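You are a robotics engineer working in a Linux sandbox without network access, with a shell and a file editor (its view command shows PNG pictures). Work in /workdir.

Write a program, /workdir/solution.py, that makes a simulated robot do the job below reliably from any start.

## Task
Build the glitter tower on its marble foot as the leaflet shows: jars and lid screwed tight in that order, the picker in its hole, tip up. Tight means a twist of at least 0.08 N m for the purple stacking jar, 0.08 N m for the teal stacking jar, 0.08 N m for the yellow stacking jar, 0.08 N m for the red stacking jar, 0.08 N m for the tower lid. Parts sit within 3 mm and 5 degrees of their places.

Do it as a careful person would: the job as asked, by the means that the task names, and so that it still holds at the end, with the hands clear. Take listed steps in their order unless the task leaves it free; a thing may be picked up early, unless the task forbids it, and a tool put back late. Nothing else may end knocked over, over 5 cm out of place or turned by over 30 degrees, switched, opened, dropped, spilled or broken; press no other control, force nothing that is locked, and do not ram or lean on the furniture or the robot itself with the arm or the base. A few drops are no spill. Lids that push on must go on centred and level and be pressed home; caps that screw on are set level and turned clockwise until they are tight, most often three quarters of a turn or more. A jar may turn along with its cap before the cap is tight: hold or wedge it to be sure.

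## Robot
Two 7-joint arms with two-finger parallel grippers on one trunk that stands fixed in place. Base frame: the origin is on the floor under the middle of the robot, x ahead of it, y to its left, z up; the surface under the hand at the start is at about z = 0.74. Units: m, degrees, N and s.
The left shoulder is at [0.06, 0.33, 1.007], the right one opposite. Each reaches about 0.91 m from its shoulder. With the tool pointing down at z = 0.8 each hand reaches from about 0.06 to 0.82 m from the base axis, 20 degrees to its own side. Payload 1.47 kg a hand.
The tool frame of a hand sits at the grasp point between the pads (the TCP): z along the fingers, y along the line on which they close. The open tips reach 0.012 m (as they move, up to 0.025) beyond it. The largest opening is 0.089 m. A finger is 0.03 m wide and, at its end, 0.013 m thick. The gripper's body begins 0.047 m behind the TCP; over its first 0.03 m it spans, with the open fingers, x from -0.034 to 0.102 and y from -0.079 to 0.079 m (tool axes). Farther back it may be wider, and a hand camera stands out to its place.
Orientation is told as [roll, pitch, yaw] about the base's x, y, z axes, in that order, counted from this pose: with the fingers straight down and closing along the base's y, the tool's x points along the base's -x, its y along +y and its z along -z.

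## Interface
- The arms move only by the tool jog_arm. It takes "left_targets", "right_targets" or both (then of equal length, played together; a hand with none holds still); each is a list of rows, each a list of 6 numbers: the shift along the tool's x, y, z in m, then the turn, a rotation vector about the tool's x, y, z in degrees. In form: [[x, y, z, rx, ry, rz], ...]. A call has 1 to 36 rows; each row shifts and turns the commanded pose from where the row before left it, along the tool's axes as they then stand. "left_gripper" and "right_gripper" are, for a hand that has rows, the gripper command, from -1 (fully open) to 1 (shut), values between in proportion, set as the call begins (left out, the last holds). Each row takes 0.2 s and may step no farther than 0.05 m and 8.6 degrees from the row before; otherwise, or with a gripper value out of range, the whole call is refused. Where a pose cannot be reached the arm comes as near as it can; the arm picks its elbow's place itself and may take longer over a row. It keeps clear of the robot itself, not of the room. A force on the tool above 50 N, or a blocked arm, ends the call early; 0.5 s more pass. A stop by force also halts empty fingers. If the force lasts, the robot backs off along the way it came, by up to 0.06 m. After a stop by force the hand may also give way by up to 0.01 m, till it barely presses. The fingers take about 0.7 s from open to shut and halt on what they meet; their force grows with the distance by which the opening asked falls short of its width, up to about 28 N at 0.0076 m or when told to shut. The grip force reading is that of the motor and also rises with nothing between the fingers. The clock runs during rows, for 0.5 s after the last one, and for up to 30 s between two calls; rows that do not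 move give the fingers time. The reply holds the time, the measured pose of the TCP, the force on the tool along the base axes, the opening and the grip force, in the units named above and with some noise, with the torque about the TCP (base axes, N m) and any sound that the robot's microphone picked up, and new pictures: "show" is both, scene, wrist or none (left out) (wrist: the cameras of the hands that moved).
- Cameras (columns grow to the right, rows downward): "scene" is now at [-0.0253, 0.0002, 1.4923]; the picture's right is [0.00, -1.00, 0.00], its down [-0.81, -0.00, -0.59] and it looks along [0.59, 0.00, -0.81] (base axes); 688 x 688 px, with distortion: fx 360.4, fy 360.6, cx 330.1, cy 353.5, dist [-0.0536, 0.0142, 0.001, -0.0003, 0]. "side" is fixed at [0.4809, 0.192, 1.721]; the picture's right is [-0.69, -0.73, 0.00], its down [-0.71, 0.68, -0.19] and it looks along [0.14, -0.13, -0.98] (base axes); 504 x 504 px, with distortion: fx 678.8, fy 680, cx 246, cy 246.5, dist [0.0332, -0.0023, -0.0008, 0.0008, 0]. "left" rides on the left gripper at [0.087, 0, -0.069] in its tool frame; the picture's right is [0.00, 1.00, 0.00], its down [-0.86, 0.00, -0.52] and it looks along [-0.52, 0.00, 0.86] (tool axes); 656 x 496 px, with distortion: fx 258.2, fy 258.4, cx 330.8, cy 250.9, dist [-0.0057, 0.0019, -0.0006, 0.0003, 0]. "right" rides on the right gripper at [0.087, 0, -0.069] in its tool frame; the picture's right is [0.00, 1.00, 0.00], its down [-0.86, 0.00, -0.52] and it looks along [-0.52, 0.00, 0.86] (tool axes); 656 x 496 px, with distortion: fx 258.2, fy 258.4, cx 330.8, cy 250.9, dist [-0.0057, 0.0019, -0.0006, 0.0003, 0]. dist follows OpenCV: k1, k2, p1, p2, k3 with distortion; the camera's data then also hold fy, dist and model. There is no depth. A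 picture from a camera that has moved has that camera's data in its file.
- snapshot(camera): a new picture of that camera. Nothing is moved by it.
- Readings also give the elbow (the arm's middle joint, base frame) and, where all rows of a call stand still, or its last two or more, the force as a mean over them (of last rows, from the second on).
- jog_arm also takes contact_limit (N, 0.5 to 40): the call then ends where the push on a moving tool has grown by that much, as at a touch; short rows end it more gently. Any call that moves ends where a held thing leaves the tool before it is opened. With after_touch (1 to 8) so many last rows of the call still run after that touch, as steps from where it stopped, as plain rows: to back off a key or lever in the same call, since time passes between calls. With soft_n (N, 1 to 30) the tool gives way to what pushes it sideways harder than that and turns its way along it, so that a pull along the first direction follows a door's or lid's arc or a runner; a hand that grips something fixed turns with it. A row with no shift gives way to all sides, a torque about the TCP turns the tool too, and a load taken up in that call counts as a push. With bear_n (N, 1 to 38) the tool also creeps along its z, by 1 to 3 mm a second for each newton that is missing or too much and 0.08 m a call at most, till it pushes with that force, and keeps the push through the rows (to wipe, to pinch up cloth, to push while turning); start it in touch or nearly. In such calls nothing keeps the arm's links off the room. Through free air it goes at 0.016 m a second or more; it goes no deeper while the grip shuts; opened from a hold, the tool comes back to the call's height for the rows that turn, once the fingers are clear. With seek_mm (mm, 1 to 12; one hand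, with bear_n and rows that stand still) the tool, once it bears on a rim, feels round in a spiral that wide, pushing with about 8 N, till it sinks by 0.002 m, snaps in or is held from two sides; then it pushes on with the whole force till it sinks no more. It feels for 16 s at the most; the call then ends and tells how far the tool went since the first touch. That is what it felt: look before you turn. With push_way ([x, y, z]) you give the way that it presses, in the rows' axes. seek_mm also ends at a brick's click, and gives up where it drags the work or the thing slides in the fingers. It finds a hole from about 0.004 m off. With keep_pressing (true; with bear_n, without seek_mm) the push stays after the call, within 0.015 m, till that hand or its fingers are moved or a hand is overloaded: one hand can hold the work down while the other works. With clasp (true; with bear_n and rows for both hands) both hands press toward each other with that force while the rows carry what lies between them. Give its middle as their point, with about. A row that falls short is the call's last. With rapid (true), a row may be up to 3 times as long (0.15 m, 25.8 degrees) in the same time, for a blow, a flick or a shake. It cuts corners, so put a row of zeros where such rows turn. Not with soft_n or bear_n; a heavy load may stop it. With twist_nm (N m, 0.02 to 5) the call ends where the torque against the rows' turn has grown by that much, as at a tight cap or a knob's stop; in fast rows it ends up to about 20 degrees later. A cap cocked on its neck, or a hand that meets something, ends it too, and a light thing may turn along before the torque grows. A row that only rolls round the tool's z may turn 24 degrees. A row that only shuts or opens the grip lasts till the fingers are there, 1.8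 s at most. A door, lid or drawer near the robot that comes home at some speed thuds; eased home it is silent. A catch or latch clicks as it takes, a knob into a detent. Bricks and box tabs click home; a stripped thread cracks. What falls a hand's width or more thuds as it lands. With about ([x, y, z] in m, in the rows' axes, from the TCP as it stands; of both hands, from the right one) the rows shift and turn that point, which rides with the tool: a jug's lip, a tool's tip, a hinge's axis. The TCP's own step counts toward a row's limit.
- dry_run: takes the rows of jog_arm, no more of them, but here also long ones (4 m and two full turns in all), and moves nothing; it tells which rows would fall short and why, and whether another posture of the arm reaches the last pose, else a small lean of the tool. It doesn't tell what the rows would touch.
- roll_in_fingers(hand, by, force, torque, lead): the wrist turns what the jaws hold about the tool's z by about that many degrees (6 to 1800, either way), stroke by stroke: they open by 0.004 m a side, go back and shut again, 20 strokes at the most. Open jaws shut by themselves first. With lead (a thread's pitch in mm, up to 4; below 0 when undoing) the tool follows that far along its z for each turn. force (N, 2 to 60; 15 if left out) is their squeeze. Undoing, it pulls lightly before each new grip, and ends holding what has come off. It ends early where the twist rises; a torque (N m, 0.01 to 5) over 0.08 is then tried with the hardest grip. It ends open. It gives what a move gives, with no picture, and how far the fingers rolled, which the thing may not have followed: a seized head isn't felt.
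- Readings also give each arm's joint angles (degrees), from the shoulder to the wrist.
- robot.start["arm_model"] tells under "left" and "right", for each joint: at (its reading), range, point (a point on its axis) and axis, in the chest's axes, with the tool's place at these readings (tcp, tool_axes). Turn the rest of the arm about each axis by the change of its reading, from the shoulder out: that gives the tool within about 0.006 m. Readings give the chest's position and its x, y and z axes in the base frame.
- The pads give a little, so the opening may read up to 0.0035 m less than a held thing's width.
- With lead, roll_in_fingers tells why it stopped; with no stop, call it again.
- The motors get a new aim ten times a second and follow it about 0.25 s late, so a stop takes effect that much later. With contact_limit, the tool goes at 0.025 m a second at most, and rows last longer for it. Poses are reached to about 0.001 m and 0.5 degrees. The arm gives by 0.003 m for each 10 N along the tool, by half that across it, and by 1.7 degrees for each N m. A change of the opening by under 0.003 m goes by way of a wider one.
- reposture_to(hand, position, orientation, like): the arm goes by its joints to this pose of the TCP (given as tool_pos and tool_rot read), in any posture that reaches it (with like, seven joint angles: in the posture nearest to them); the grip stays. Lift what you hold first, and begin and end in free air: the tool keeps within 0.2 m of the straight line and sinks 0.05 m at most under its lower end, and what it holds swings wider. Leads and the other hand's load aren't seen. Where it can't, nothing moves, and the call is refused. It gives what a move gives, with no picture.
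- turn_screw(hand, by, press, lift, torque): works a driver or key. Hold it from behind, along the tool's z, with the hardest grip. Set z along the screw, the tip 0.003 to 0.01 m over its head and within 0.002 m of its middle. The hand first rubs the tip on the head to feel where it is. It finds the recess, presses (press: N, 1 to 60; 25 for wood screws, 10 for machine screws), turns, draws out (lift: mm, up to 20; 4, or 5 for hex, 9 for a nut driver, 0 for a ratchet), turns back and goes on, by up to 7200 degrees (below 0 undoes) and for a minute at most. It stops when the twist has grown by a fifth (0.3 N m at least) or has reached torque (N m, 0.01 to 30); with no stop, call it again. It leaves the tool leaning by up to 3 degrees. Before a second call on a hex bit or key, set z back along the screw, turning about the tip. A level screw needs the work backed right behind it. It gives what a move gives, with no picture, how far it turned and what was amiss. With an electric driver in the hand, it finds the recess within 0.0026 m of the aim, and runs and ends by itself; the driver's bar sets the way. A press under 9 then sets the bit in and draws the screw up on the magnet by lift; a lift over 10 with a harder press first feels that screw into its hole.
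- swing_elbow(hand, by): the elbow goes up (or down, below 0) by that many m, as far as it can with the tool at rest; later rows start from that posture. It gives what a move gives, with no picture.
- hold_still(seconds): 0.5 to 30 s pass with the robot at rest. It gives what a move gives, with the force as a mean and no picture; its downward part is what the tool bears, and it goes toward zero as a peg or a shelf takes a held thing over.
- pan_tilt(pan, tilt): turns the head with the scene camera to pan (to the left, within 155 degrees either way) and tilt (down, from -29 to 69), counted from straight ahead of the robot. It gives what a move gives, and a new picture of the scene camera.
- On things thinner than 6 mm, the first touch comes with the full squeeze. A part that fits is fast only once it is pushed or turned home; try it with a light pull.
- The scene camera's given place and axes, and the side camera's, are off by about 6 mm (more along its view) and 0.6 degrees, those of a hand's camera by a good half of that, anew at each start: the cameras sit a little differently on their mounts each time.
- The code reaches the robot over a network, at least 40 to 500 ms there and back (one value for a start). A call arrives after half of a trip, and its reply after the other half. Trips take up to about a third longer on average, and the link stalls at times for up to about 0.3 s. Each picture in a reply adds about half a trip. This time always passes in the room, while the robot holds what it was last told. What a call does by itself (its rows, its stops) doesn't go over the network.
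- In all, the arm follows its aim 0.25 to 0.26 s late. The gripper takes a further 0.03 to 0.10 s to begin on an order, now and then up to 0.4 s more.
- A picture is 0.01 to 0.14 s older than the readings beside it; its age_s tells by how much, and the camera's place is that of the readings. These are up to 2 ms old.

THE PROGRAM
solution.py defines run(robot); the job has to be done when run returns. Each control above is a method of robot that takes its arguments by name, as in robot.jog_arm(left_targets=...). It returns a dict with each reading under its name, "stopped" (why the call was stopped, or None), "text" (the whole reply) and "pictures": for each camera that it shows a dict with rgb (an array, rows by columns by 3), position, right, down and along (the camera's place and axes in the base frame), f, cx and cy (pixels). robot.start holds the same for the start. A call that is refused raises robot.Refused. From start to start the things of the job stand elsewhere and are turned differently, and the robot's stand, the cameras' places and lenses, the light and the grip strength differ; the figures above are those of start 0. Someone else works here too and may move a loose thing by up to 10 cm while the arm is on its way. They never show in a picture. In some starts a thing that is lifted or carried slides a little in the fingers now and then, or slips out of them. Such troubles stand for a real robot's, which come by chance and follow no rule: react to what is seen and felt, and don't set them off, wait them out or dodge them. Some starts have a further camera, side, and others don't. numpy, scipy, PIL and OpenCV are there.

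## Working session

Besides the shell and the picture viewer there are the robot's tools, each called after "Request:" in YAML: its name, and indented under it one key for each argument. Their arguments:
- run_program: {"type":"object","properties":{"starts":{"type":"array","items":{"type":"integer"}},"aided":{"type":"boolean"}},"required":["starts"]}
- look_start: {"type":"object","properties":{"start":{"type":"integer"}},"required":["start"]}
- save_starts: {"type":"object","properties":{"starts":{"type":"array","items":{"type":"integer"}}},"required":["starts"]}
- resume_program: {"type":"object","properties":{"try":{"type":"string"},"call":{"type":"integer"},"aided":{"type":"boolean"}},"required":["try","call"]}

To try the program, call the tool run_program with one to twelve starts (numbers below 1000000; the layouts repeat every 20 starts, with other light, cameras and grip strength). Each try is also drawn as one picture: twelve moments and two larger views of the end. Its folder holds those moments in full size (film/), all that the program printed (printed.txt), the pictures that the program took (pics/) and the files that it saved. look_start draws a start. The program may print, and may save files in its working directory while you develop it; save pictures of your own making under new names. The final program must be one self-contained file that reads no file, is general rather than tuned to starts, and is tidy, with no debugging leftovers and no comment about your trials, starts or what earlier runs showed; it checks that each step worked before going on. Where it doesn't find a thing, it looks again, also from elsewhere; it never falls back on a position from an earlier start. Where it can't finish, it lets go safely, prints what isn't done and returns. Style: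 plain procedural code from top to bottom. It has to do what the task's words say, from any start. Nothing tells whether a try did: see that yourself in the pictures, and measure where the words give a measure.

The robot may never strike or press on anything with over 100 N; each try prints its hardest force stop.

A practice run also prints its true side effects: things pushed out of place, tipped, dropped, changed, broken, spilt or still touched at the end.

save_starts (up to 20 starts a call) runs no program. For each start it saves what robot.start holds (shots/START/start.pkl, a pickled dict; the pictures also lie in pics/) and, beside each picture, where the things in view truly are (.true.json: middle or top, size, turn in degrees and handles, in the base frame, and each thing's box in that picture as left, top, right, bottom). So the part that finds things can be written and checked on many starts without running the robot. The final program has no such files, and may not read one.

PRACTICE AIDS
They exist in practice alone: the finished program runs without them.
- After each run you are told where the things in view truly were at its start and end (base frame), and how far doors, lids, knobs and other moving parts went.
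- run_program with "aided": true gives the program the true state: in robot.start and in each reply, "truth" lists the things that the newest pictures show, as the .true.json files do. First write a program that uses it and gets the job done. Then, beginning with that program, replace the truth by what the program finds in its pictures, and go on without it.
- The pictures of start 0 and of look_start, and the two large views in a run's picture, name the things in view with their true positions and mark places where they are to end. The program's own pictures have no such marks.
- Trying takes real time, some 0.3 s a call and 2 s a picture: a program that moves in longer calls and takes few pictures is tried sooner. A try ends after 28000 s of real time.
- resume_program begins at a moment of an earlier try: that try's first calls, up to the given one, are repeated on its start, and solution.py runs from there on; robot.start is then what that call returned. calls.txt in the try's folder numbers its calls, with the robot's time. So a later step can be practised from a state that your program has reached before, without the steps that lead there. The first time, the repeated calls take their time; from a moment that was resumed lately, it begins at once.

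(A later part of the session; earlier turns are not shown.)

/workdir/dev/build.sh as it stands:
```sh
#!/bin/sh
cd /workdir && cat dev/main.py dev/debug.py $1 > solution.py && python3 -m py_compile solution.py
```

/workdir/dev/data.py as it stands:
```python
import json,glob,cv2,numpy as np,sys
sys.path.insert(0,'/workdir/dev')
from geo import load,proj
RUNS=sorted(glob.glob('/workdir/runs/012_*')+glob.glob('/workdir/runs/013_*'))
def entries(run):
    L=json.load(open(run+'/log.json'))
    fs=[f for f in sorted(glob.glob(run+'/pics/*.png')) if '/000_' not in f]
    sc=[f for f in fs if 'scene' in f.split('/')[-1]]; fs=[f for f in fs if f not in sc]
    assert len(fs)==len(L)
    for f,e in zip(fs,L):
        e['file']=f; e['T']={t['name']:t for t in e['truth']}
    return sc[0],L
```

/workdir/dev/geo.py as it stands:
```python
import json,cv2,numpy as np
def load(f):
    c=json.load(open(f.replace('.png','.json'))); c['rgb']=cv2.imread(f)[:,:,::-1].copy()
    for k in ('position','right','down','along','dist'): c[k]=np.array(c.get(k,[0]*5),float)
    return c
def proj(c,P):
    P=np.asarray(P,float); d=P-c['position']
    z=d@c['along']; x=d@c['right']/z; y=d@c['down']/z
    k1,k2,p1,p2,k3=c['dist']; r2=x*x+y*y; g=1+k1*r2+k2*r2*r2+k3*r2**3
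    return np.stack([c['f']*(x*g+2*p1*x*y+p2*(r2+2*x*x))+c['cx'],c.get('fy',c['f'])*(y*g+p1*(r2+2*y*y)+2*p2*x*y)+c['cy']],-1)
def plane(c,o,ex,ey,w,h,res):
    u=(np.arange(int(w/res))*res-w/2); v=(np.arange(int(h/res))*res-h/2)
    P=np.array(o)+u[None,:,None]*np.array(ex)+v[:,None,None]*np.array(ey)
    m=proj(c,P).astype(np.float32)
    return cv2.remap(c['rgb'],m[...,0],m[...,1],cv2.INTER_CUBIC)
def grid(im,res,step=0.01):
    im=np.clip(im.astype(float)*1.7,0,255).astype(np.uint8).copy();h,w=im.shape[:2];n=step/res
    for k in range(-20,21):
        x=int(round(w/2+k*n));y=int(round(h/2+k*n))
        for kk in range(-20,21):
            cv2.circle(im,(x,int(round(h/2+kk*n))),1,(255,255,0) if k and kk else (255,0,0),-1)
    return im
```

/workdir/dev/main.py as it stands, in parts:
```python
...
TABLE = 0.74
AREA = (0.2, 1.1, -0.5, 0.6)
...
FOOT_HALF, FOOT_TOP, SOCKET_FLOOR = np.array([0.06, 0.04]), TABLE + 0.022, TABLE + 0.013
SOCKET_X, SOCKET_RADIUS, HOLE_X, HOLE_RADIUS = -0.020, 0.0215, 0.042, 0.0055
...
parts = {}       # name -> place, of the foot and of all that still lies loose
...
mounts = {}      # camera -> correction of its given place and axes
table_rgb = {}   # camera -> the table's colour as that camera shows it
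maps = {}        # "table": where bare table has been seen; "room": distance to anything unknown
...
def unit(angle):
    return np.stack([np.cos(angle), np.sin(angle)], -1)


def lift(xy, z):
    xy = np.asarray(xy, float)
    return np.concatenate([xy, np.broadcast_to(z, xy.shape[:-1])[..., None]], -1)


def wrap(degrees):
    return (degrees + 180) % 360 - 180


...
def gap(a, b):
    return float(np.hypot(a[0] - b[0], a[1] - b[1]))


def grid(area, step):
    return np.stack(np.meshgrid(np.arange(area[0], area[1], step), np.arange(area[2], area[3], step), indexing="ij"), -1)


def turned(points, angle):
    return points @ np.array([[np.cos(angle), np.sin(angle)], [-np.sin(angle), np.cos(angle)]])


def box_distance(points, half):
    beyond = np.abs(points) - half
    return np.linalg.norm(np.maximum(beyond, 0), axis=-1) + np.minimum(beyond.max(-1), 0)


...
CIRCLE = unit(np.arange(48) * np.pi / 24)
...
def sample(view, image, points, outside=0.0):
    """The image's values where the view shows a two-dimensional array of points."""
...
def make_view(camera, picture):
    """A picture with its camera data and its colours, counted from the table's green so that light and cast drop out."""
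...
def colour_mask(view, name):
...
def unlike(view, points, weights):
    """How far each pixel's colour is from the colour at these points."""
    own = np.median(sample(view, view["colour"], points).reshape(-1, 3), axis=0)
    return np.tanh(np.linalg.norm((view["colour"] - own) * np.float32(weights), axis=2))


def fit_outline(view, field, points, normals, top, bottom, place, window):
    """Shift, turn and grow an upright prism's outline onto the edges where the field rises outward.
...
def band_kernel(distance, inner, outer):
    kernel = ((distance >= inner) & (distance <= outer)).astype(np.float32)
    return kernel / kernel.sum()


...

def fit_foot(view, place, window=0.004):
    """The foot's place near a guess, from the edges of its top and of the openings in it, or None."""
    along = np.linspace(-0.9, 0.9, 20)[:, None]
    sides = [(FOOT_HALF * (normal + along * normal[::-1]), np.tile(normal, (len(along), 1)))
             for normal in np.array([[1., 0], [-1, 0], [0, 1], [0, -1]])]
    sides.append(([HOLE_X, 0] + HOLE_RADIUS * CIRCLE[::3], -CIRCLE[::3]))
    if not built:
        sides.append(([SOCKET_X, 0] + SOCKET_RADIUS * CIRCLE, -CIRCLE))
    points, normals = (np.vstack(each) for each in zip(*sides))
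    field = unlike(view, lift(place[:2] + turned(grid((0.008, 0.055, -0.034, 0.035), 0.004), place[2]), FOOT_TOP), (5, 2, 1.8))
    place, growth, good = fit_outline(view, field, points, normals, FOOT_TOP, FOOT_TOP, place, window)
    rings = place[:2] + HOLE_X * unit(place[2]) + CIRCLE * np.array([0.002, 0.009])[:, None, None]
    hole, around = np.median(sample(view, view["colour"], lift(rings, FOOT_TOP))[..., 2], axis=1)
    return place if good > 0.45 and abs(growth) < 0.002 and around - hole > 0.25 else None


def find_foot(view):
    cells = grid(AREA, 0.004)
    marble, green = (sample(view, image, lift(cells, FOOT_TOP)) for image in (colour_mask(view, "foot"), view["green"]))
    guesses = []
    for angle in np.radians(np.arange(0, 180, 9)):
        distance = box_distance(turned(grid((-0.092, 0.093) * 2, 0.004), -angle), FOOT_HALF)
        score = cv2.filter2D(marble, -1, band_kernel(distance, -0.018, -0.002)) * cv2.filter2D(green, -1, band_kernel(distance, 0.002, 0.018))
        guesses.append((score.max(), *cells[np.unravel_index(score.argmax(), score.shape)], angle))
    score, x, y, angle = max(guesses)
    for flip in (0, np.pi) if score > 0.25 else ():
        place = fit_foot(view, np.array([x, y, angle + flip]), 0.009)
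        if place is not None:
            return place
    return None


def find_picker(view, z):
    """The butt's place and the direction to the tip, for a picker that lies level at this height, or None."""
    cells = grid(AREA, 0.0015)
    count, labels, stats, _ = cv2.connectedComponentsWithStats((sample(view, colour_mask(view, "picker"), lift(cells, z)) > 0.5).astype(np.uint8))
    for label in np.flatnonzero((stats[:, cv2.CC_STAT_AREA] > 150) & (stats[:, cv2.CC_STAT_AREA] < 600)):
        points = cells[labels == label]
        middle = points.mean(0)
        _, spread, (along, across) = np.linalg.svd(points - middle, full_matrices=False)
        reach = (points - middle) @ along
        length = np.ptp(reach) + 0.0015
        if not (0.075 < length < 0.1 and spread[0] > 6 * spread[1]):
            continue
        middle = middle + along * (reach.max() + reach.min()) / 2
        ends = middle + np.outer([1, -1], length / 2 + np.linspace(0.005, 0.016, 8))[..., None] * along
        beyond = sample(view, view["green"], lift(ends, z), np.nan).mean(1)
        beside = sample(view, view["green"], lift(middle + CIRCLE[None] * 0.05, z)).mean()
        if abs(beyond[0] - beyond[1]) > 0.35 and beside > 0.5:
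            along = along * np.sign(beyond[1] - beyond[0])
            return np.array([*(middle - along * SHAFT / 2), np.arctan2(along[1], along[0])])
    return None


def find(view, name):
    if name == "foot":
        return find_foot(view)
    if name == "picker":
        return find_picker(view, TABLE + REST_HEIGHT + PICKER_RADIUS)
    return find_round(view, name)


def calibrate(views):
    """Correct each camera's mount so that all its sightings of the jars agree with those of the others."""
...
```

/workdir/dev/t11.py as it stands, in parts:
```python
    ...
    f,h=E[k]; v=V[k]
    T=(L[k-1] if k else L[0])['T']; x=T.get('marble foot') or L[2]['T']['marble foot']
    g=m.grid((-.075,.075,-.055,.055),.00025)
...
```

View /workdir/v/a.png

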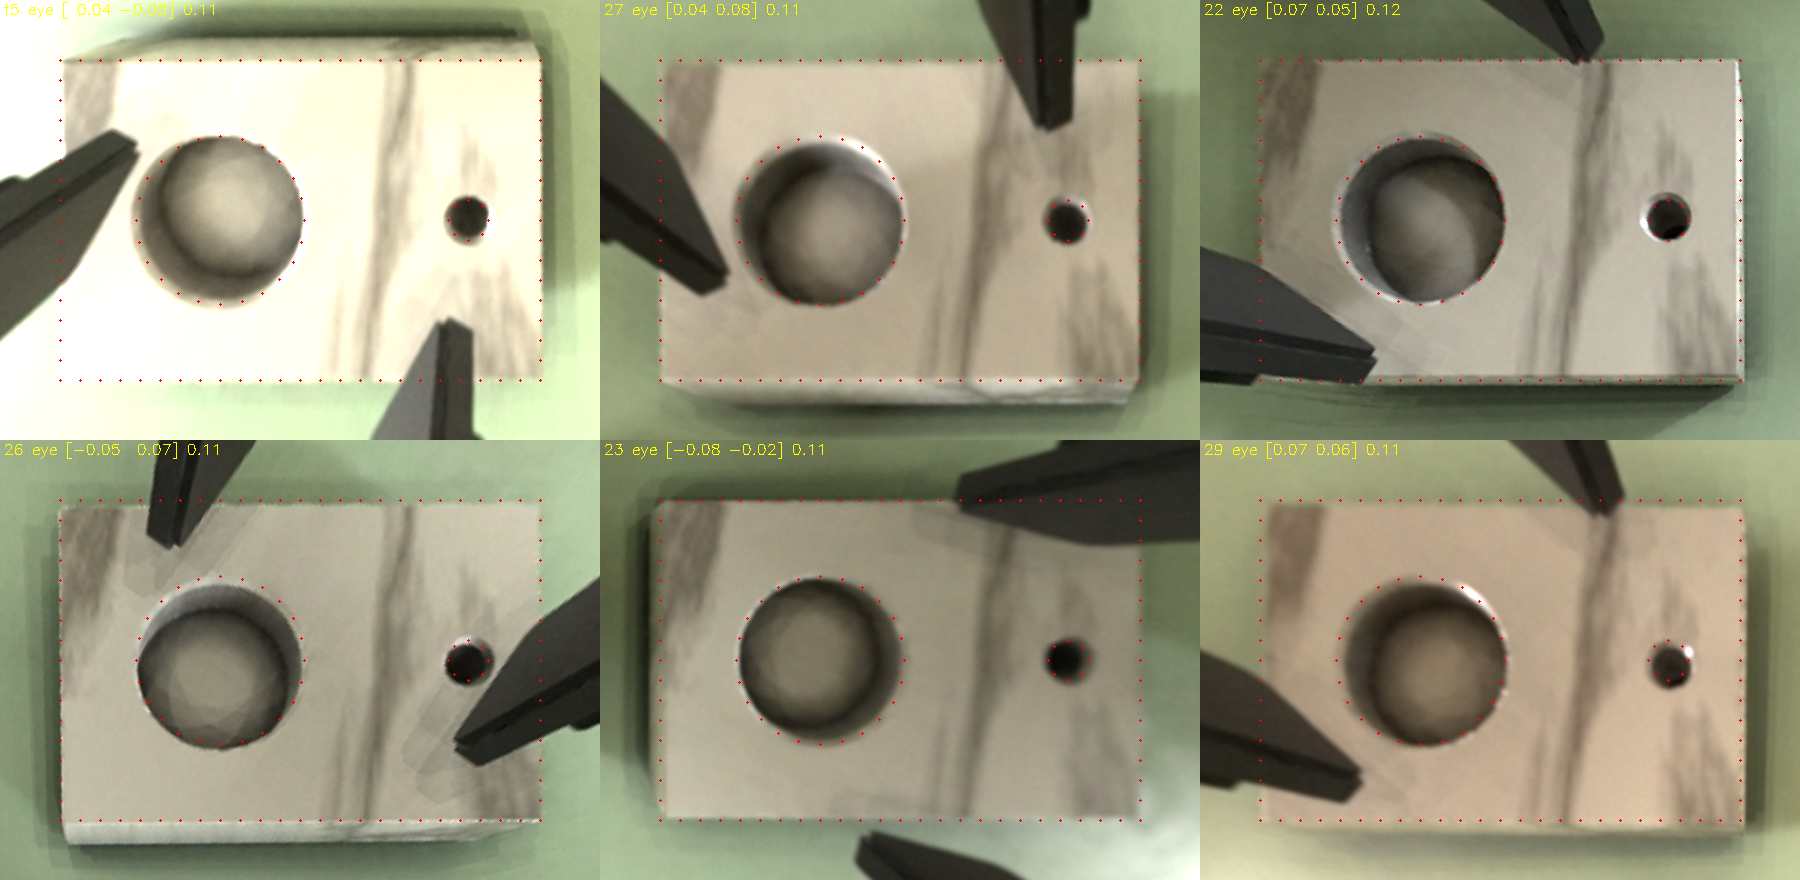

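```bash
cd /workdir/dev; python3 - <<'E'
s=open('main.py').read()
a=s.index('def fit_foot'); b=s.index('def find_picker')
s=s[:a]+'''def fit_foot(view, place, window=0.004):
    """The foot's place near a guess, from its outline against the table, or None."""
    along = np.linspace(-0.9, 0.9, 24)[:, None]
    sides = [(FOOT_HALF * (normal + along * normal[::-1]), np.tile(normal, (len(along), 1)))
             for normal in np.array([[1., 0], [-1, 0], [0, 1], [0, -1]])]
    points, normals = (np.vstack(each) for each in zip(*sides))
    field = unlike(view, lift(place[:2] + turned(grid((0.008, 0.055, -0.034, 0.035), 0.004), place[2]), FOOT_TOP), (5, 1.5, 0))
    place, growth, good = fit_outline(view, field, points, normals, FOOT_TOP, TABLE, place, window)
    return place if good > 0.4 and abs(growth) < 0.003 else None


def find_foot(view):
    cells = grid(AREA, 0.004)
    marble, green = (sample(view, image, lift(cells, FOOT_TOP)) for image in (colour_mask(view, "foot"), view["green"]))
    guesses = []
    for angle in np.radians(np.arange(0, 180, 9)):
        distance = box_distance(turned(grid((-0.092, 0.093) * 2, 0.004), -angle), FOOT_HALF)
        score = cv2.filter2D(marble, -1, band_kernel(distance, -0.018, -0.002)) * cv2.filter2D(green, -1, band_kernel(distance, 0.002, 0.018))
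        guesses.append((score.max(), *cells[np.unravel_index(score.argmax(), score.shape)], angle))
    score, *guess = max(guesses)
    place = fit_foot(view, np.array(guess), 0.009) if score > 0.25 else None
    if place is None:
        return None
    # The dark hole tells the two ends apart; the socket's edge lies where it would be at the other end.
    darkness = []
    for end in (1, -1):
        rings = place[:2] + end * HOLE_X * unit(place[2]) + CIRCLE * np.array([0.002, 0.009])[:, None, None]
        hole, around = sample(view, view["colour"], lift(rings, FOOT_TOP))[..., 2]
        darkness.append(np.percentile(around, 25) - np.median(hole))
    return place + [0, 0, np.pi * np.argmax(darkness)] if max(darkness) > 0.25 and np.ptp(darkness) > 0.2 else None


'''+s[b:]
open('main.py','w').write(s)
E
cat > t12.py <<'E'
from data import *
import main as m,time
for run in RUNS:
    m.table_rgb.clear(); m.mounts.clear(); m.parts.clear(); m.maps.clear()
    sc,L=entries(run); T0={}
    for e in L[:6]: T0.update(e['T'])
    E=[(sc,T0,'scene','scene')]+[(e['file'],e['T'],e['tag'],e['hand']) for e in L]
    V=[m.make_view(h,load(f)) for f,T,t,h in E]
    m.calibrate(V)
    o=''
    fo=m.fit_outline; last=[0,0]
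    def spy(*a):
        r=fo(*a); last[:]=r[1:]; return r
    m.fit_outline=spy
    for v,(f,T,tag,h) in list(zip(V,E))[:9]:
        last[:]=0,0
        p=m.find(v,'foot'); x=T.get('marble foot')
        o+=' '+('-' if p is None else '?' if x is None else '%.1f/%.0f'%(1000*m.gap(p,x['centre']),m.wrap(np.degrees(p[2])-x['yaw'])))+'(%.1f,%.1f)'%(last[0]*1000,last[1])
    m.fit_outline=fo
    print(run[-7:],o)
E
time python3 t12.py
```

```text
start12  2.0/-1(-1.2,0.7) 1.2/-1(-0.9,0.8) -(-0.8,0.4) 0.2/0(-0.2,0.8) 0.9/-0(-0.4,0.8) 0.7/-1(-0.3,0.9) 0.5/-1(0.2,1.0) 0.3/-0(-0.2,0.9) 1.6/0(-0.3,0.8)
_start4  1.6/-0(-0.5,0.8) -(-0.2,0.5) -(0.8,0.3) 1.6/-1(-0.0,0.9) 1.4/-0(-0.7,0.8) 0.3/-0(0.5,0.9) 1.1/-0(0.0,0.9) 0.9/-0(0.1,0.9) 1.2/-0(-1.2,0.8)
_start5  1.8/0(-0.1,0.9) 0.7/-0(-0.9,0.8) -(0.6,0.3) 1.9/0(-0.2,0.9) 0.7/1(0.0,0.8) 0.7/0(0.3,0.9) 1.4/-0(0.3,1.0) 1.3/-0(-0.3,0.8) 1.3/-0(-0.6,0.7)
_start8  0.9/0(0.7,1.0) 0.4/-0(0.1,1.0) -(-2.3,0.3) 0.3/-0(0.3,1.0) 0.7/-0(0.2,0.9) 0.6/-0(0.0,0.8) 1.2/0(-0.4,0.9) 0.5/-0(-0.1,0.9) 0.6/-0(-0.5,0.8)
start21  1.0/1(-0.6,0.9) 0.8/-0(-0.6,0.9) -(-0.9,0.3) 0.7/0(-0.1,0.8) 0.6/0(-0.2,0.5) 0.8/-0(0.3,0.8) 1.0/-0(0.4,1.0) 0.7/-0(-0.0,0.7) 1.3/0(-0.8,0.6)
start22  2.1/-0(0.4,1.0) 1.8/-0(0.6,0.9) 0.7/-0(0.5,0.8) 0.9/-0(-0.1,1.0) 0.9/-0(0.4,1.0) 0.5/-0(-0.2,1.0) 0.9/1(-0.1,0.8) 0.5/-0(-0.2,1.0) 0.3/-0(-0.3,0.9)
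start23  1.7/1(0.8,0.9) 1.0/0(0.1,0.9) -(0.5,0.4) 0.9/-0(0.8,1.0) 0.6/-0(0.8,0.9) 0.6/-0(0.2,0.8) 1.0/-0(-0.3,0.9) 0.8/0(0.1,0.9) 0.8/-0(-0.3,0.7)
start26  1.2/-0(0.4,0.9) 0.5/-1(0.0,1.0) -(0.2,0.3) 0.2/-0(-0.2,1.0) 0.4/-0(-0.2,1.0) 1.0/-0(0.1,0.9) 0.9/-1(-0.0,0.8) 1.4/-0(-0.5,1.0) 0.8/-0(-0.4,0.9)
start27  1.6/-0(0.4,0.9) 0.7/0(-0.5,1.0) -(1.7,0.5) 0.8/-0(1.0,0.9) 1.7/1(-0.4,0.6) 0.4/-0(0.9,0.9) 0.7/0(0.1,0.8) 0.6/-0(-0.0,0.8) 0.3/-0(-0.4,0.8)
start29  2.3/1(0.3,0.8) 0.9/1(-0.2,0.8) -(0.2,0.3) 1.2/0(1.2,0.9) 1.2/1(0.7,0.7) 0.2/1(-0.2,0.8) -(-1.0,0.7) 0.7/1(-0.4,0.6) 2.9/0(-1.9,0.6)
start30  1.7/1(0.4,1.0) 1.2/0(0.2,1.0) -(1.0,0.5) 1.1/1(0.4,1.0) 0.6/1(-0.2,1.0) 0.7/0(0.4,1.0) 0.9/-0(0.4,0.9) 0.6/0(-0.0,0.9) 0.6/0(-0.6,0.8)
start31  1.1/-1(0.2,0.9) 1.3/-0(-0.6,0.9) -(0.2,0.3) 1.6/-0(0.2,1.0) 0.7/-0(-0.3,0.9) 0.3/-0(0.1,0.9) 1.3/-1(-0.5,0.9) 0.4/-0(-0.1,0.8) 0.8/-0(-0.5,0.9)
start33  2.0/1(-0.4,0.9) 0.9/1(-0.2,0.8) -(0.0,0.3) 0.9/-0(0.3,1.0) 1.2/-0(-0.1,0.9) 1.7/-0(-1.7,0.8) 0.8/-0(0.2,0.7) 1.5/-0(-0.3,1.0) 1.1/-0(-0.4,0.8)
start35  1.7/-1(-0.1,0.7) 1.4/-0(-0.7,0.6) -(0.4,0.3) 2.3/-1(-0.4,0.8) 1.7/-1(-0.6,0.7) 0.5/-0(-0.5,0.8) 1.0/-0(-0.3,0.7) 1.2/-0(-0.8,0.8) 1.7/-0(-0.7,0.8)
real	3m47.186s
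user	3m37.882s
sys	0m4.377s
```

```bash
cd /workdir; sh dev/build.sh && echo ok
```

```text
ok
```

Request:
run_program:
  starts: [4]
  aided: true

```text
start 4: the program ran to its end; ended at 283 s after 166 calls; force stops 0; side effects: gt black is still touched; picture: runs/015_start4/film.png
truly, at the start (base frame, m): marble foot middle [0.734, 0.197, 0.751], turned -152.0 degrees; black stacking jar middle [0.789, 0.077, 0.756], turned -141.0 degrees; gem picker middle [0.58, -0.048, 0.758], turned -135.0 degrees; purple stacking jar middle [0.572, 0.215, 0.756], turned 116.0 degrees; teal stacking jar middle [0.597, -0.173, 0.756], turned 71.0 degrees; yellow stacking jar middle [0.67, 0.058, 0.756], turned 129.0 degrees; red stacking jar middle [0.724, -0.099, 0.756], turned 73.0 degrees; tower lid middle [0.832, 0.264, 0.747], turned -105.0 degrees; picker rest middle [0.573, -0.041, 0.749], turned -135.0 degrees
truly, at the end (base frame, m): marble foot middle [0.697, 0.201, 0.751], turned -146.0 degrees; black stacking jar middle [0.712, 0.212, 0.769], turned -128.0 degrees; gem picker middle [0.58, -0.048, 0.758], turned -135.0 degrees; purple stacking jar middle [0.572, 0.215, 0.756], turned 116.0 degrees; teal stacking jar middle [0.456, -0.024, 0.756], turned 73.0 degrees; yellow stacking jar middle [0.67, 0.058, 0.756], turned 129.0 degrees; red stacking jar middle [0.518, 0.074, 0.756], turned 76.0 degrees; tower lid middle [0.736, 0.35, 0.747], turned -98.0 degrees; picker rest middle [0.573, -0.041, 0.749], turned -135.0 degrees; tiger nail tip middle [0.946, 0.411, 0.771], turned -135.0 degrees; leopard nail tip middle [0.971, 0.436, 0.771], turned -135.0 degrees; snake nail tip middle [0.995, 0.461, 0.771], turned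 -135.0 degrees; tip holder middle [0.996, 0.461, 0.75], turned -135.0 degrees; glitter tower leaflet middle [1.023, -0.044, 0.873], turned -141.0 degrees
truly, parts that move: light switch rocker turns from -7 (shut) to 7 (open) degrees: 7 at the start, 7 to 7 on the way, 7 at the end
Not done: the black part could not be set on
cpu 330 built 0
```

```bash
cd /workdir; cut -c1-260 runs/015_start4/trace.txt | grep -v "TRUE" | head -150
```

```text
   0.0 #0 > survey
   0.0 #0   > park right
   0.0 #1     repo r n0 [0.2197,-0.4501,1.0801] r[0.0,0.1,159.8] F[-0.2,-0.1,0.2] T[-0.02,-0.02,0.01] w0.0886 g0.0 q[-35,-55,-1,140,-1,95,-15] 
   3.5 #1   < park None
   3.5 #1   > park left
   3.5 #2     jog_ l n1 [0.4556,0.207,1.0] r[0.0,0.0,0.0] F[-0.3,1.1,0.5] T[0.01,0.01,0.0] w0.0888 g0.1 q[78,-21,-54,123,-18,70,-147] 
   4.5 #3     repo l n0 [0.2499,0.4497,1.0803] r[0.2,0.1,-159.9] F[0.1,-0.1,-0.1] T[-0.03,-0.01,0.0] w0.0888 g0.1 q[-31,-50,-1,138,0,92,-12] 
   8.0 #3   < park None
   8.0 #4   pan_  {'pan': 6, 'tilt': 48}
   8.0 #4   = observe black[0.7843 0.0674 -0.0000] foot[0.7296 0.1853 4] purple[0.5669 0.2046 0.0000] red[0.7218 -0.1090 0.0000] teal[0.5954 -0.1827 -0.0000] yellow[0.6662 0.0485 0.0000]
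   8.0 #4   > park left
   8.0 #4   < park None
   8.0 #5   repo r n0 [0.5954,-0.1821,1.0199] r[0.2,0.1,-44.4] F[-0.1,-0.8,-0.4] T[-0.01,-0.01,-0.02] w0.0886 g0.1 q[10,15,6,89,-2,76,-119] 
  14.2 #6   jog_ r n5 [0.595,-0.1844,0.8903] r[-0.4,-0.2,-45.0] F[0.3,0.9,0.4] T[-0.03,0.0,0.04] w0.0886 g0.1 q[12,20,4,103,-2,56,-118] {'right_gripper': -1.0}
  16.0 #7   snap  {'camera': 'right'}
  16.0 #7   > park left
  16.0 #7   < park None
  16.0 #8   jog_ r n16 [0.5955,-0.1824,0.89] r[-0.1,0.0,-124.3] F[0.1,-0.1,0.0] T[0.01,0.02,0.01] w0.0886 g0.0 q[21,21,-6,103,3,56,-42] {'right_gripper': -1.0}
  20.4 #9   snap  {'camera': 'right'}
  20.4 #9   > park left
  20.4 #9   < park None
  20.4 #10   jog_ r n16 [0.5954,-0.1828,0.8898] r[-0.3,-0.2,155.2] F[-0.3,0.4,0.9] T[-0.01,-0.02,0.0] w0.0886 g0.0 q[32,22,-19,103,8,57,34] {'right_gripper': -1.0}
  24.8 #11   snap  {'camera': 'right'}
  24.8 #11   > park left
  24.8 #11   < park None
  24.8 #12   jog_ r n16 [0.5952,-0.1819,0.89] r[-0.1,0.0,75.6] F[0.6,-0.7,-0.2] T[0.02,0.01,-0.01] w0.0886 g0.0 q[42,23,-30,103,13,57,111] {'right_gripper': -1.0}
  29.3 #13   snap  {'camera': 'right'}
  29.3 #13   > park right
  29.3 #14     jog_ r n4 [0.595,-0.1821,1.0001] r[-0.2,-0.1,75.6] F[0.2,-0.2,-0.4] T[0.02,0.01,0.02] w0.0886 g0.0 q[42,18,-31,92,9,73,114] 
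  31.3 #15     repo r n0 [0.2201,-0.4501,1.0797] r[-0.2,0.2,160.0] F[-0.9,1.1,-0.8] T[0.01,0.02,0.01] w0.0886 g0.0 q[-35,-55,-1,140,-1,95,-16] 
  34.8 #15   < park None
  34.8 #16   repo l n0 [0.5674,0.2042,1.0208] r[-0.1,-0.1,46.0] F[-0.2,-0.5,-0.2] T[-0.03,-0.03,-0.02] w0.0888 g0.1 q[13,9,1,98,0,74,-120] 
  37.8 #17   jog_ l n5 [0.566,0.2049,0.8895] r[0.2,0.1,46.1] F[0.6,0.3,0.4] T[-0.03,0.0,0.0] w0.0888 g0.0 q[13,15,1,112,0,54,-120] {'left_gripper': -1.0}
  39.6 #18   snap  {'camera': 'left'}
  39.6 #18   > park right
  39.6 #18   < park None
  39.6 #19   jog_ l n16 [0.5673,0.2052,0.8894] r[0.1,0.1,126.3] F[0.4,-0.4,0.6] T[-0.03,0.01,0.03] w0.0888 g0.0 q[20,15,-6,112,2,54,-42] {'left_gripper': -1.0}
  44.0 #20   snap  {'camera': 'left'}
  44.0 #20   > park right
  44.0 #20   < park None
  44.0 #21   jog_ l n16 [0.5663,0.2044,0.8894] r[-0.2,0.2,-154.0] F[-0.2,0.0,-0.5] T[-0.03,0.02,-0.03] w0.0888 g0.1 q[27,15,-14,112,4,54,37] {'left_gripper': -1.0}
  48.5 #22   snap  {'camera': 'left'}
  48.5 #22   > park right
  48.5 #22   < park None
  48.5 #23   jog_ l n16 [0.5666,0.2048,0.8906] r[0.1,-0.2,-73.9] F[-0.8,0.5,0.3] T[0.0,-0.03,-0.04] w0.0888 g0.1 q[38,16,-26,112,9,54,114] {'left_gripper': -1.0}
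  52.9 #24   snap  {'camera': 'left'}
  52.9 #24   = mounts {'left': [-0.3, -2.8, -0.8, 0.09, -0.04, 0.23], 'right': [1.3, 2.0, -5.0, 0.06, -0.2, 0.22], 'scene': [-1.7, -1.8, 0.4, 0.12, -0.42, 0.39]}
  52.9 #24   = observe black[0.7891 0.0766 -0.0000] foot[0.7350 0.1954 4] purple[0.5719 0.2147 0.0000] red[0.7245 -0.1000 0.0000] teal[0.5972 -0.1735 0.0000] yellow[0.6703 0.0577 -0.0000]
  52.9 #24   = observe red[0.7243 -0.1003 -0.0000] teal[0.5973 -0.1734 0.0000]
  52.9 #24   = observe picker[0.5390 -0.0044 -0.8110] teal[0.5974 -0.1733 -0.0000]
  52.9 #24   = observe purple[0.5720 0.2149 -0.0000] red[0.7242 -0.1001 0.0000] teal[0.5973 -0.1734 0.0000] yellow[0.6704 0.0574 0.0000]
  52.9 #24   = observe teal[0.5973 -0.1735 0.0000] yellow[0.6703 0.0575 0.0000]
  52.9 #24   = observe black[0.7890 0.0768 -0.0000] purple[0.5720 0.2149 0.0000] yellow[0.6704 0.0575 -0.0000]
  52.9 #24   = observe foot[0.7344 0.1970 4] purple[0.5720 0.2148 0.0000]
  52.9 #24   = observe picker[0.5390 -0.0065 -0.7836] purple[0.5720 0.2148 0.0000] yellow[0.6703 0.0574 -0.0000]
  52.9 #24   = observe foot[0.7351 0.1963 4] lid[0.8310 0.2641 0.0000] picker[0.5359 -0.0021 -0.7938] purple[0.5719 0.2150 -0.0000] yellow[0.6701 0.0573 0.0000]
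  52.9 #24 < survey None
  52.9 #24 > bring_foot_near
  52.9 #24   > park right
  52.9 #24   < park None
  52.9 #25   jog_ l n23 [0.753,0.2056,0.849] r[-0.2,19.9,170.1] F[0.7,0.3,-0.3] T[-0.03,-0.03,0.05] w0.0 g20.7 q[10,40,0,87,-1,33,1] {'left_gripper': 1.0}
  74.0 #26   jog_ l n2 [0.7528,0.2049,0.8083] r[0.3,20.1,169.7] F[0.2,-0.6,0.3] T[-0.04,-0.04,0.01] w0.0 g21.0 q[9,44,1,88,0,28,0] 
  75.2 #27   snap  {'camera': 'left'}
  75.2 #27   = observe black[0.7889 0.0767 -0.0000] foot[0.7345 0.1964 4] lid[0.8316 0.2633 0.0000] yellow[0.6694 0.0575 0.0000]
  75.2 #28   jog_ l n2 [0.7528,0.2053,0.7938] r[-0.2,19.9,169.6] F[-0.4,-0.6,-0.3] T[0.0,0.04,-0.01] w0.0 g20.2 q[10,45,0,88,-1,27,0] 
  77.9 #29   jog_ l n9 [0.7524,0.2054,0.7835] r[-0.2,19.8,169.6] F[-0.9,-0.2,1.1] T[0.01,-0.02,0.02] w0.0 g20.5 q[10,46,0,88,-1,26,0] {'contact_limit': 5}
  80.5 #30   jog_ l n13 [0.7077,0.2134,0.7884] r[0.1,20.7,169.9] F[4.1,-0.7,2.6] T[-0.01,-0.1,0.05] w0.0 g19.0 q[10,38,1,102,-1,19,1] {'contact_limit': 25}
  83.8 #31   jog_ l n1 [0.7109,0.2135,0.7839] r[-0.1,20.1,169.9] F[2.2,0.7,3.9] T[0.01,-0.06,-0.01] w0.0 g19.4 q[10,39,0,101,-1,20,1] 
  84.8 #32   jog_ l n3 [0.7096,0.2136,0.846] r[0.0,19.4,169.9] F[-0.6,-1.1,-0.7] T[0.01,0.01,0.0] w0.0 g20.4 q[10,32,1,100,-1,28,1] 
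  86.1 #33   snap  {'camera': 'left'}
  86.1 #33   = observe black[0.7889 0.0765 0.0000] foot[0.7031 0.2010 4] lid[0.8313 0.2633 0.0000] yellow[0.6695 0.0573 0.0000]
  86.1 #33 < bring_foot_near None
  86.1 #33 = grasp_pose left black (0) 0 -> (None,-1.0000)
  86.1 #33 > bring_near black
  86.1 #33   = grasp_pose left black range(0, 46, 5) -> ([0.7889 0.0765 0.7787 0.0000 20 156],0.0512)
  86.1 #33   > take left black [0.7889 0.0765 0.7787 0.0000 20 156]
  86.1 #33     > park right
  86.1 #33     < park None
  86.1 #34     jog_ l n6 [0.7885,0.0766,0.8495] r[-0.1,20.1,155.7] F[0.1,0.1,-0.3] T[0.01,0.02,-0.01] w0.0585 g0.0 q[16,56,5,59,-3,45,-4] {'left_gripper': -0.3}
  89.9 #35     jog_ l n1 [0.7886,0.0769,0.8231] r[0.2,19.8,155.8] F[-0.2,-0.6,-1.1] T[-0.02,-0.03,0.01] w0.0585 g0.0 q[16,58,5,59,-3,43,-5] 
  91.0 #36     snap  {'camera': 'left'}
  91.0 #36     = observe black[0.7888 0.0771 0.0000] lid[0.8320 0.2646 -0.0000]
  91.0 #37     jog_ l n1 [0.7891,0.0766,0.8151] r[-0.1,20.3,155.7] F[-0.5,0.7,-0.2] T[0.0,-0.01,-0.02] w0.0585 g0.1 q[16,58,5,60,-3,41,-4] 
  93.7 #38     jog_ l n1 [0.7889,0.0767,0.8126] r[0.2,19.8,156.3] F[-0.1,0.7,-0.7] T[-0.01,-0.01,-0.01] w0.0585 g0.0 q[16,59,5,59,-3,42,-4] 
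  94.8 #39     jog_ l n1 [0.7891,0.0776,0.8144] r[0.2,19.9,155.9] F[-0.1,0.4,0.4] T[0.0,0.0,0.03] w0.0585 g0.0 q[16,59,5,59,-3,42,-5] 
  95.8 #40     snap  {'camera': 'left'}
  95.8 #40     = fit_round {..} black [0.7888 0.0771 0.7787 0.0000 20 156] 0.7400 -> ([0.7888 0.0772 0.0000],0.0004)
  95.8 #41     jog_ l n9 [0.788,0.0767,0.781] r[-0.1,20.3,155.7] F[0.0,0.4,-0.6] T[-0.01,0.0,0.0] w0.0585 g0.1 q[16,62,5,60,-3,38,-4] {'contact_limit': 6}
  98.8 #42     jog_ l n1 [0.7891,0.0776,0.7784] r[-0.2,19.7,155.8] F[0.3,0.0,0.9] T[0.04,0.0,0.01] w0.0585 g0.0 q[16,62,5,59,-3,39,-4] 
  99.8 #43     jog_ l n1 [0.7887,0.0767,0.7785] r[0.0,20.2,155.8] F[0.0,0.2,0.3] T[-0.02,-0.04,0.02] w0.0585 g0.0 q[16,62,5,60,-3,38,-5] 
 100.8 #44     jog_ l n3 [0.7887,0.0768,0.7784] r[0.0,20.2,155.7] F[-0.9,0.3,0.2] T[-0.04,0.01,0.0] w0.0394 g25.0 q[16,62,5,60,-3,38,-4] {'left_gripper': 1.0}
 102.4 #45     snap  {'camera': 'left'}
 102.4 #45     = fit_round {..} black [0.7888 0.0771 0.7787 0.0000 20 156] 0.7400 0.5500 -> ([0.7886 0.0768 0.0000],0.0005)
 102.4 #45   < take [-0.0133 0.0000 0.0360]
 102.4 #45   = free_spot left [0.7889 0.0765 0.7787 0.0000 20 156] -> [0.6000 0.1150]
 102.4 #45   > park right
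 102.4 #45   < park None
 102.4 #46   jog_ l n3 [0.7884,0.0763,0.8501] r[0.0,20.1,155.8] F[-0.2,-0.1,0.5] T[0.0,-0.01,0.03] w0.0394 g24.8 q[16,56,5,59,-3,45,-4] 
 104.4 #47   jog_ l n7 [0.5998,0.1146,0.8497] r[-0.1,19.9,153.1] F[-0.5,-0.8,-0.7] T[0.0,0.02,-0.02] w0.0394 g24.0 q[14,19,8,121,-2,20,-5] 
 106.5 #48   jog_ l n2 [0.601,0.116,0.7915] r[0.0,19.9,153.1] F[-1.0,0.0,-1.2] T[-0.02,0.0,-0.01] w0.0394 g25.3 q[14,27,7,121,-3,12,-4] 
 107.7 #49   jog_ l n15 [0.6014,0.1156,0.7788] r[0.0,19.9,153.2] F[0.1,0.0,0.7] T[0.0,-0.05,0.02] w0.0394 g24.4 q[15,29,6,121,-3,11,-4] {'contact_limit': 3} !! stopped in row 14 (left hand): the force on the tool changed by as much as was asked; the commanded 
 111.3 #50   jog_ l n3 [0.6014,0.1155,0.7788] r[0.0,19.9,153.2] F[-0.4,0.0,-0.1] T[0.0,0.0,0.02] w0.0578 g0.0 q[15,29,6,121,-3,11,-4] {'left_gripper': -0.3}
 112.8 #51   jog_ l n3 [0.6006,0.1163,0.8492] r[0.0,20.1,153.3] F[0.3,-0.6,-0.7] T[0.0,-0.02,-0.02] w0.0578 g0.0 q[13,19,8,121,-2,20,-5] 
 114.2 #51 < bring_near None
 114.2 #51 = grasp_pose left black (0) 0 -> ([0.6000 0.1150 0.7750 0.0000 0.0000 153],0.0253)
 114.2 #51 = grasp_pose left black (0) 0 -> ([0.6000 0.1150 0.7750 0.0000 0.0000 153],0.0253)
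 114.2 #51 = grasp_pose left black (0) 0 -> ([0.6000 0.1150 0.7750 0.0000 0.0000 153],0.0253)
 114.2 #51 = grasp_pose left purple (0) 1 -> ([0.5719 0.2150 0.7690 0.0000 0.0000 162],0.0290)
 114.2 #51 = grasp_pose left purple (0) 1 -> ([0.5719 0.2150 0.7690 0.0000 0.0000 162],0.0290)
 114.2 #51 = grasp_pose left purple (0) 1 -> ([0.5719 0.2150 0.7690 0.0000 0.0000 162],0.0290)
 114.2 #51 = grasp_pose left purple (0) 1 -> ([0.5719 0.2150 0.7690 0.0000 0.0000 162],0.0290)
 114.2 #51 = grasp_pose left teal (0) 2 -> (None,-1.0000)
 114.2 #51 > bring_near teal
 114.2 #51   = grasp_pose left teal range(0, 46, 5) -> ([0.5973 -0.1735 0.7712 0.0000 10 132],0.0394)
 114.2 #51   > take left teal [0.5973 -0.1735 0.7712 0.0000 10 132]
 114.2 #51     > park right
 114.2 #51     < park None
 114.2 #52     jog_ l n10 [0.5963,-0.1734,0.8509] r[0.0,10.1,132.1] F[-0.4,-0.1,-0.1] T[-0.01,0.02,0.0] w0.0578 g0.0 q[37,56,12,56,-10,59,-1] {'left_gripper': -0.3}
 118.2 #53     jog_ l n2 [0.5982,-0.1736,0.8174] r[0.1,10.0,131.6] F[-0.2,0.3,1.1] T[0.01,0.0,0.02] w0.0578 g0.1 q[37,58,12,56,-10,56,-1] 
 119.3 #54     snap  {'camera': 'left'}
 119.3 #54     = observe red[0.7238 -0.0999 0.0000] teal[0.5972 -0.1728 -0.0000]
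 119.3 #55     jog_ l n2 [0.5972,-0.1726,0.8053] r[0.1,9.9,132.1] F[0.2,-0.3,1.2] T[0.01,-0.01,-0.01] w0.0578 g0.0 q[37,59,11,58,-11,54,-1] 
 122.1 #56     snap  {'camera': 'left'}
 122.1 #56     = fit_round {..} teal [0.5972 -0.1728 0.7712 0.0000 10 132] 0.7400 -> ([0.5971 -0.1728 0.0000],0.0004)
 122.1 #57     jog_ l n9 [0.5973,-0.1728,0.7733] r[-0.2,10.0,131.7] F[0.3,-0.1,-0.5] T[-0.03,0.0,0.01] w0.0578 g0.0 q[37,62,11,58,-11,51,-1] {'contact_limit': 6}
 125.1 #58     jog_ l n1 [0.5973,-0.1727,0.7713] r[-0.2,10.1,131.7] F[0.3,0.2,-1.0] T[0.0,-0.01,-0.01] w0.0578 g0.0 q[37,62,11,58,-11,51,-1] 
 126.1 #59     jog_ l n3 [0.5973,-0.1728,0.7715] r[-0.2,10.1,131.7] F[0.2,0.0,-0.2] T[0.03,0.05,0.03] w0.0397 g24.9 q[37,62,11,58,-11,51,-1] {'left_gripper': 1.0}
 127.8 #60     snap  {'camera': 'left'}
 127.8 #60     = fit_round {..} teal [0.5972 -0.1728 0.7712 0.0000 10 132] 0.7400 0.5500 -> ([0.5974 -0.1723 0.0000],0.0005)
 127.8 #60   < take [-0.0059 -0.0003 0.0310]
 127.8 #60   = free_spot left [0.5973 -0.1735 0.7712 0.0000 10 132] -> [0.4550 -0.0250]
 127.8 #60   > park right
 127.8 #60   < park None
 127.8 #61   jog_ l n3 [0.5977,-0.1738,0.8499] r[-0.2,10.0,131.7] F[0.1,0.3,0.0] T[0.0,0.02,-0.01] w0.0397 g24.7 q[37,56,12,55,-10,60,-1] 
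 129.8 #62   jog_ l n7 [0.4545,-0.0251,0.8499] r[0.2,10.2,133.2] F[0.4,-0.1,0.0] T[0.04,-0.05,-0.04] w0.0397 g25.2 q[26,15,15,123,-5,33,-2] 
 132.0 #63   jog_ l n3 [0.4555,-0.0249,0.7832] r[0.3,10.0,133.2] F[0.0,-0.6,-0.5] T[0.02,0.01,0.04] w0.0397 g24.3 q[28,23,13,124,-9,24,1] 
 133.4 #64   jog_ l n14 [0.4558,-0.0242,0.7717] r[0.3,9.9,133.2] F[-0.1,0.7,0.1] T[-0.01,0.0,0.02] w0.0397 g24.9 q[29,25,12,124,-10,22,1] {'contact_limit': 3} !! stopped in row 13 (left hand): the force on the tool changed by as much as was asked; the commande
 136.7 #65   jog_ l n3 [0.4557,-0.0242,0.7716] r[0.3,9.9,133.2] F[0.0,-1.1,0.8] T[0.01,0.01,0.02] w0.0584 g0.1 q[29,25,12,124,-10,22,1] {'left_gripper': -0.3}
 138.3 #66   jog_ l n3 [0.4548,-0.0247,0.8498] r[-0.1,9.8,133.1] F[-0.7,0.6,-0.3] T[0.0,-0.02,0.01] w0.0584 g0.1 q[26,15,16,123,-6,33,-1] 
 139.7 #66 < bring_near None
 139.7 #66 = grasp_pose left teal (0) 2 -> ([0.4550 -0.0250 0.7690 0.0000 0.0000 133],0.0252)
 139.7 #66 = grasp_pose left teal (0) 2 -> ([0.4550 -0.0250 0.7690 0.0000 0.0000 133],0.0252)
 139.7 #66 = grasp_pose left teal (0) 2 -> ([0.4550 -0.0250 0.7690 0.0000 0.0000 133],0.0252)
 139.7 #66 = grasp_pose left yellow (0) 3 -> ([0.6695 0.0573 0.7690 0.0000 0.0000 151],0.0278)
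 139.7 #66 = grasp_pose left yellow (0) 3 -> ([0.6695 0.0573 0.7690 0.0000 0.0000 151],0.0278)
 139.7 #66 = grasp_pose left yellow (0) 3 -> ([0.6695 0.0573 0.7690 0.0000 0.0000 151],0.0278)
 139.7 #66 = grasp_pose left yellow (0) 3 -> ([0.6695 0.0573 0.7690 0.0000 0.0000 151],0.0278)
 139.7 #66 = grasp_pose left red (0) 4 -> (None,-1.0000)
 139.7 #66 > bring_near red
 139.7 #66   = grasp_pose left red range(0, 46, 5) -> ([0.7238 -0.0999 0.7731 0.0000 25 142],0.0530)
```

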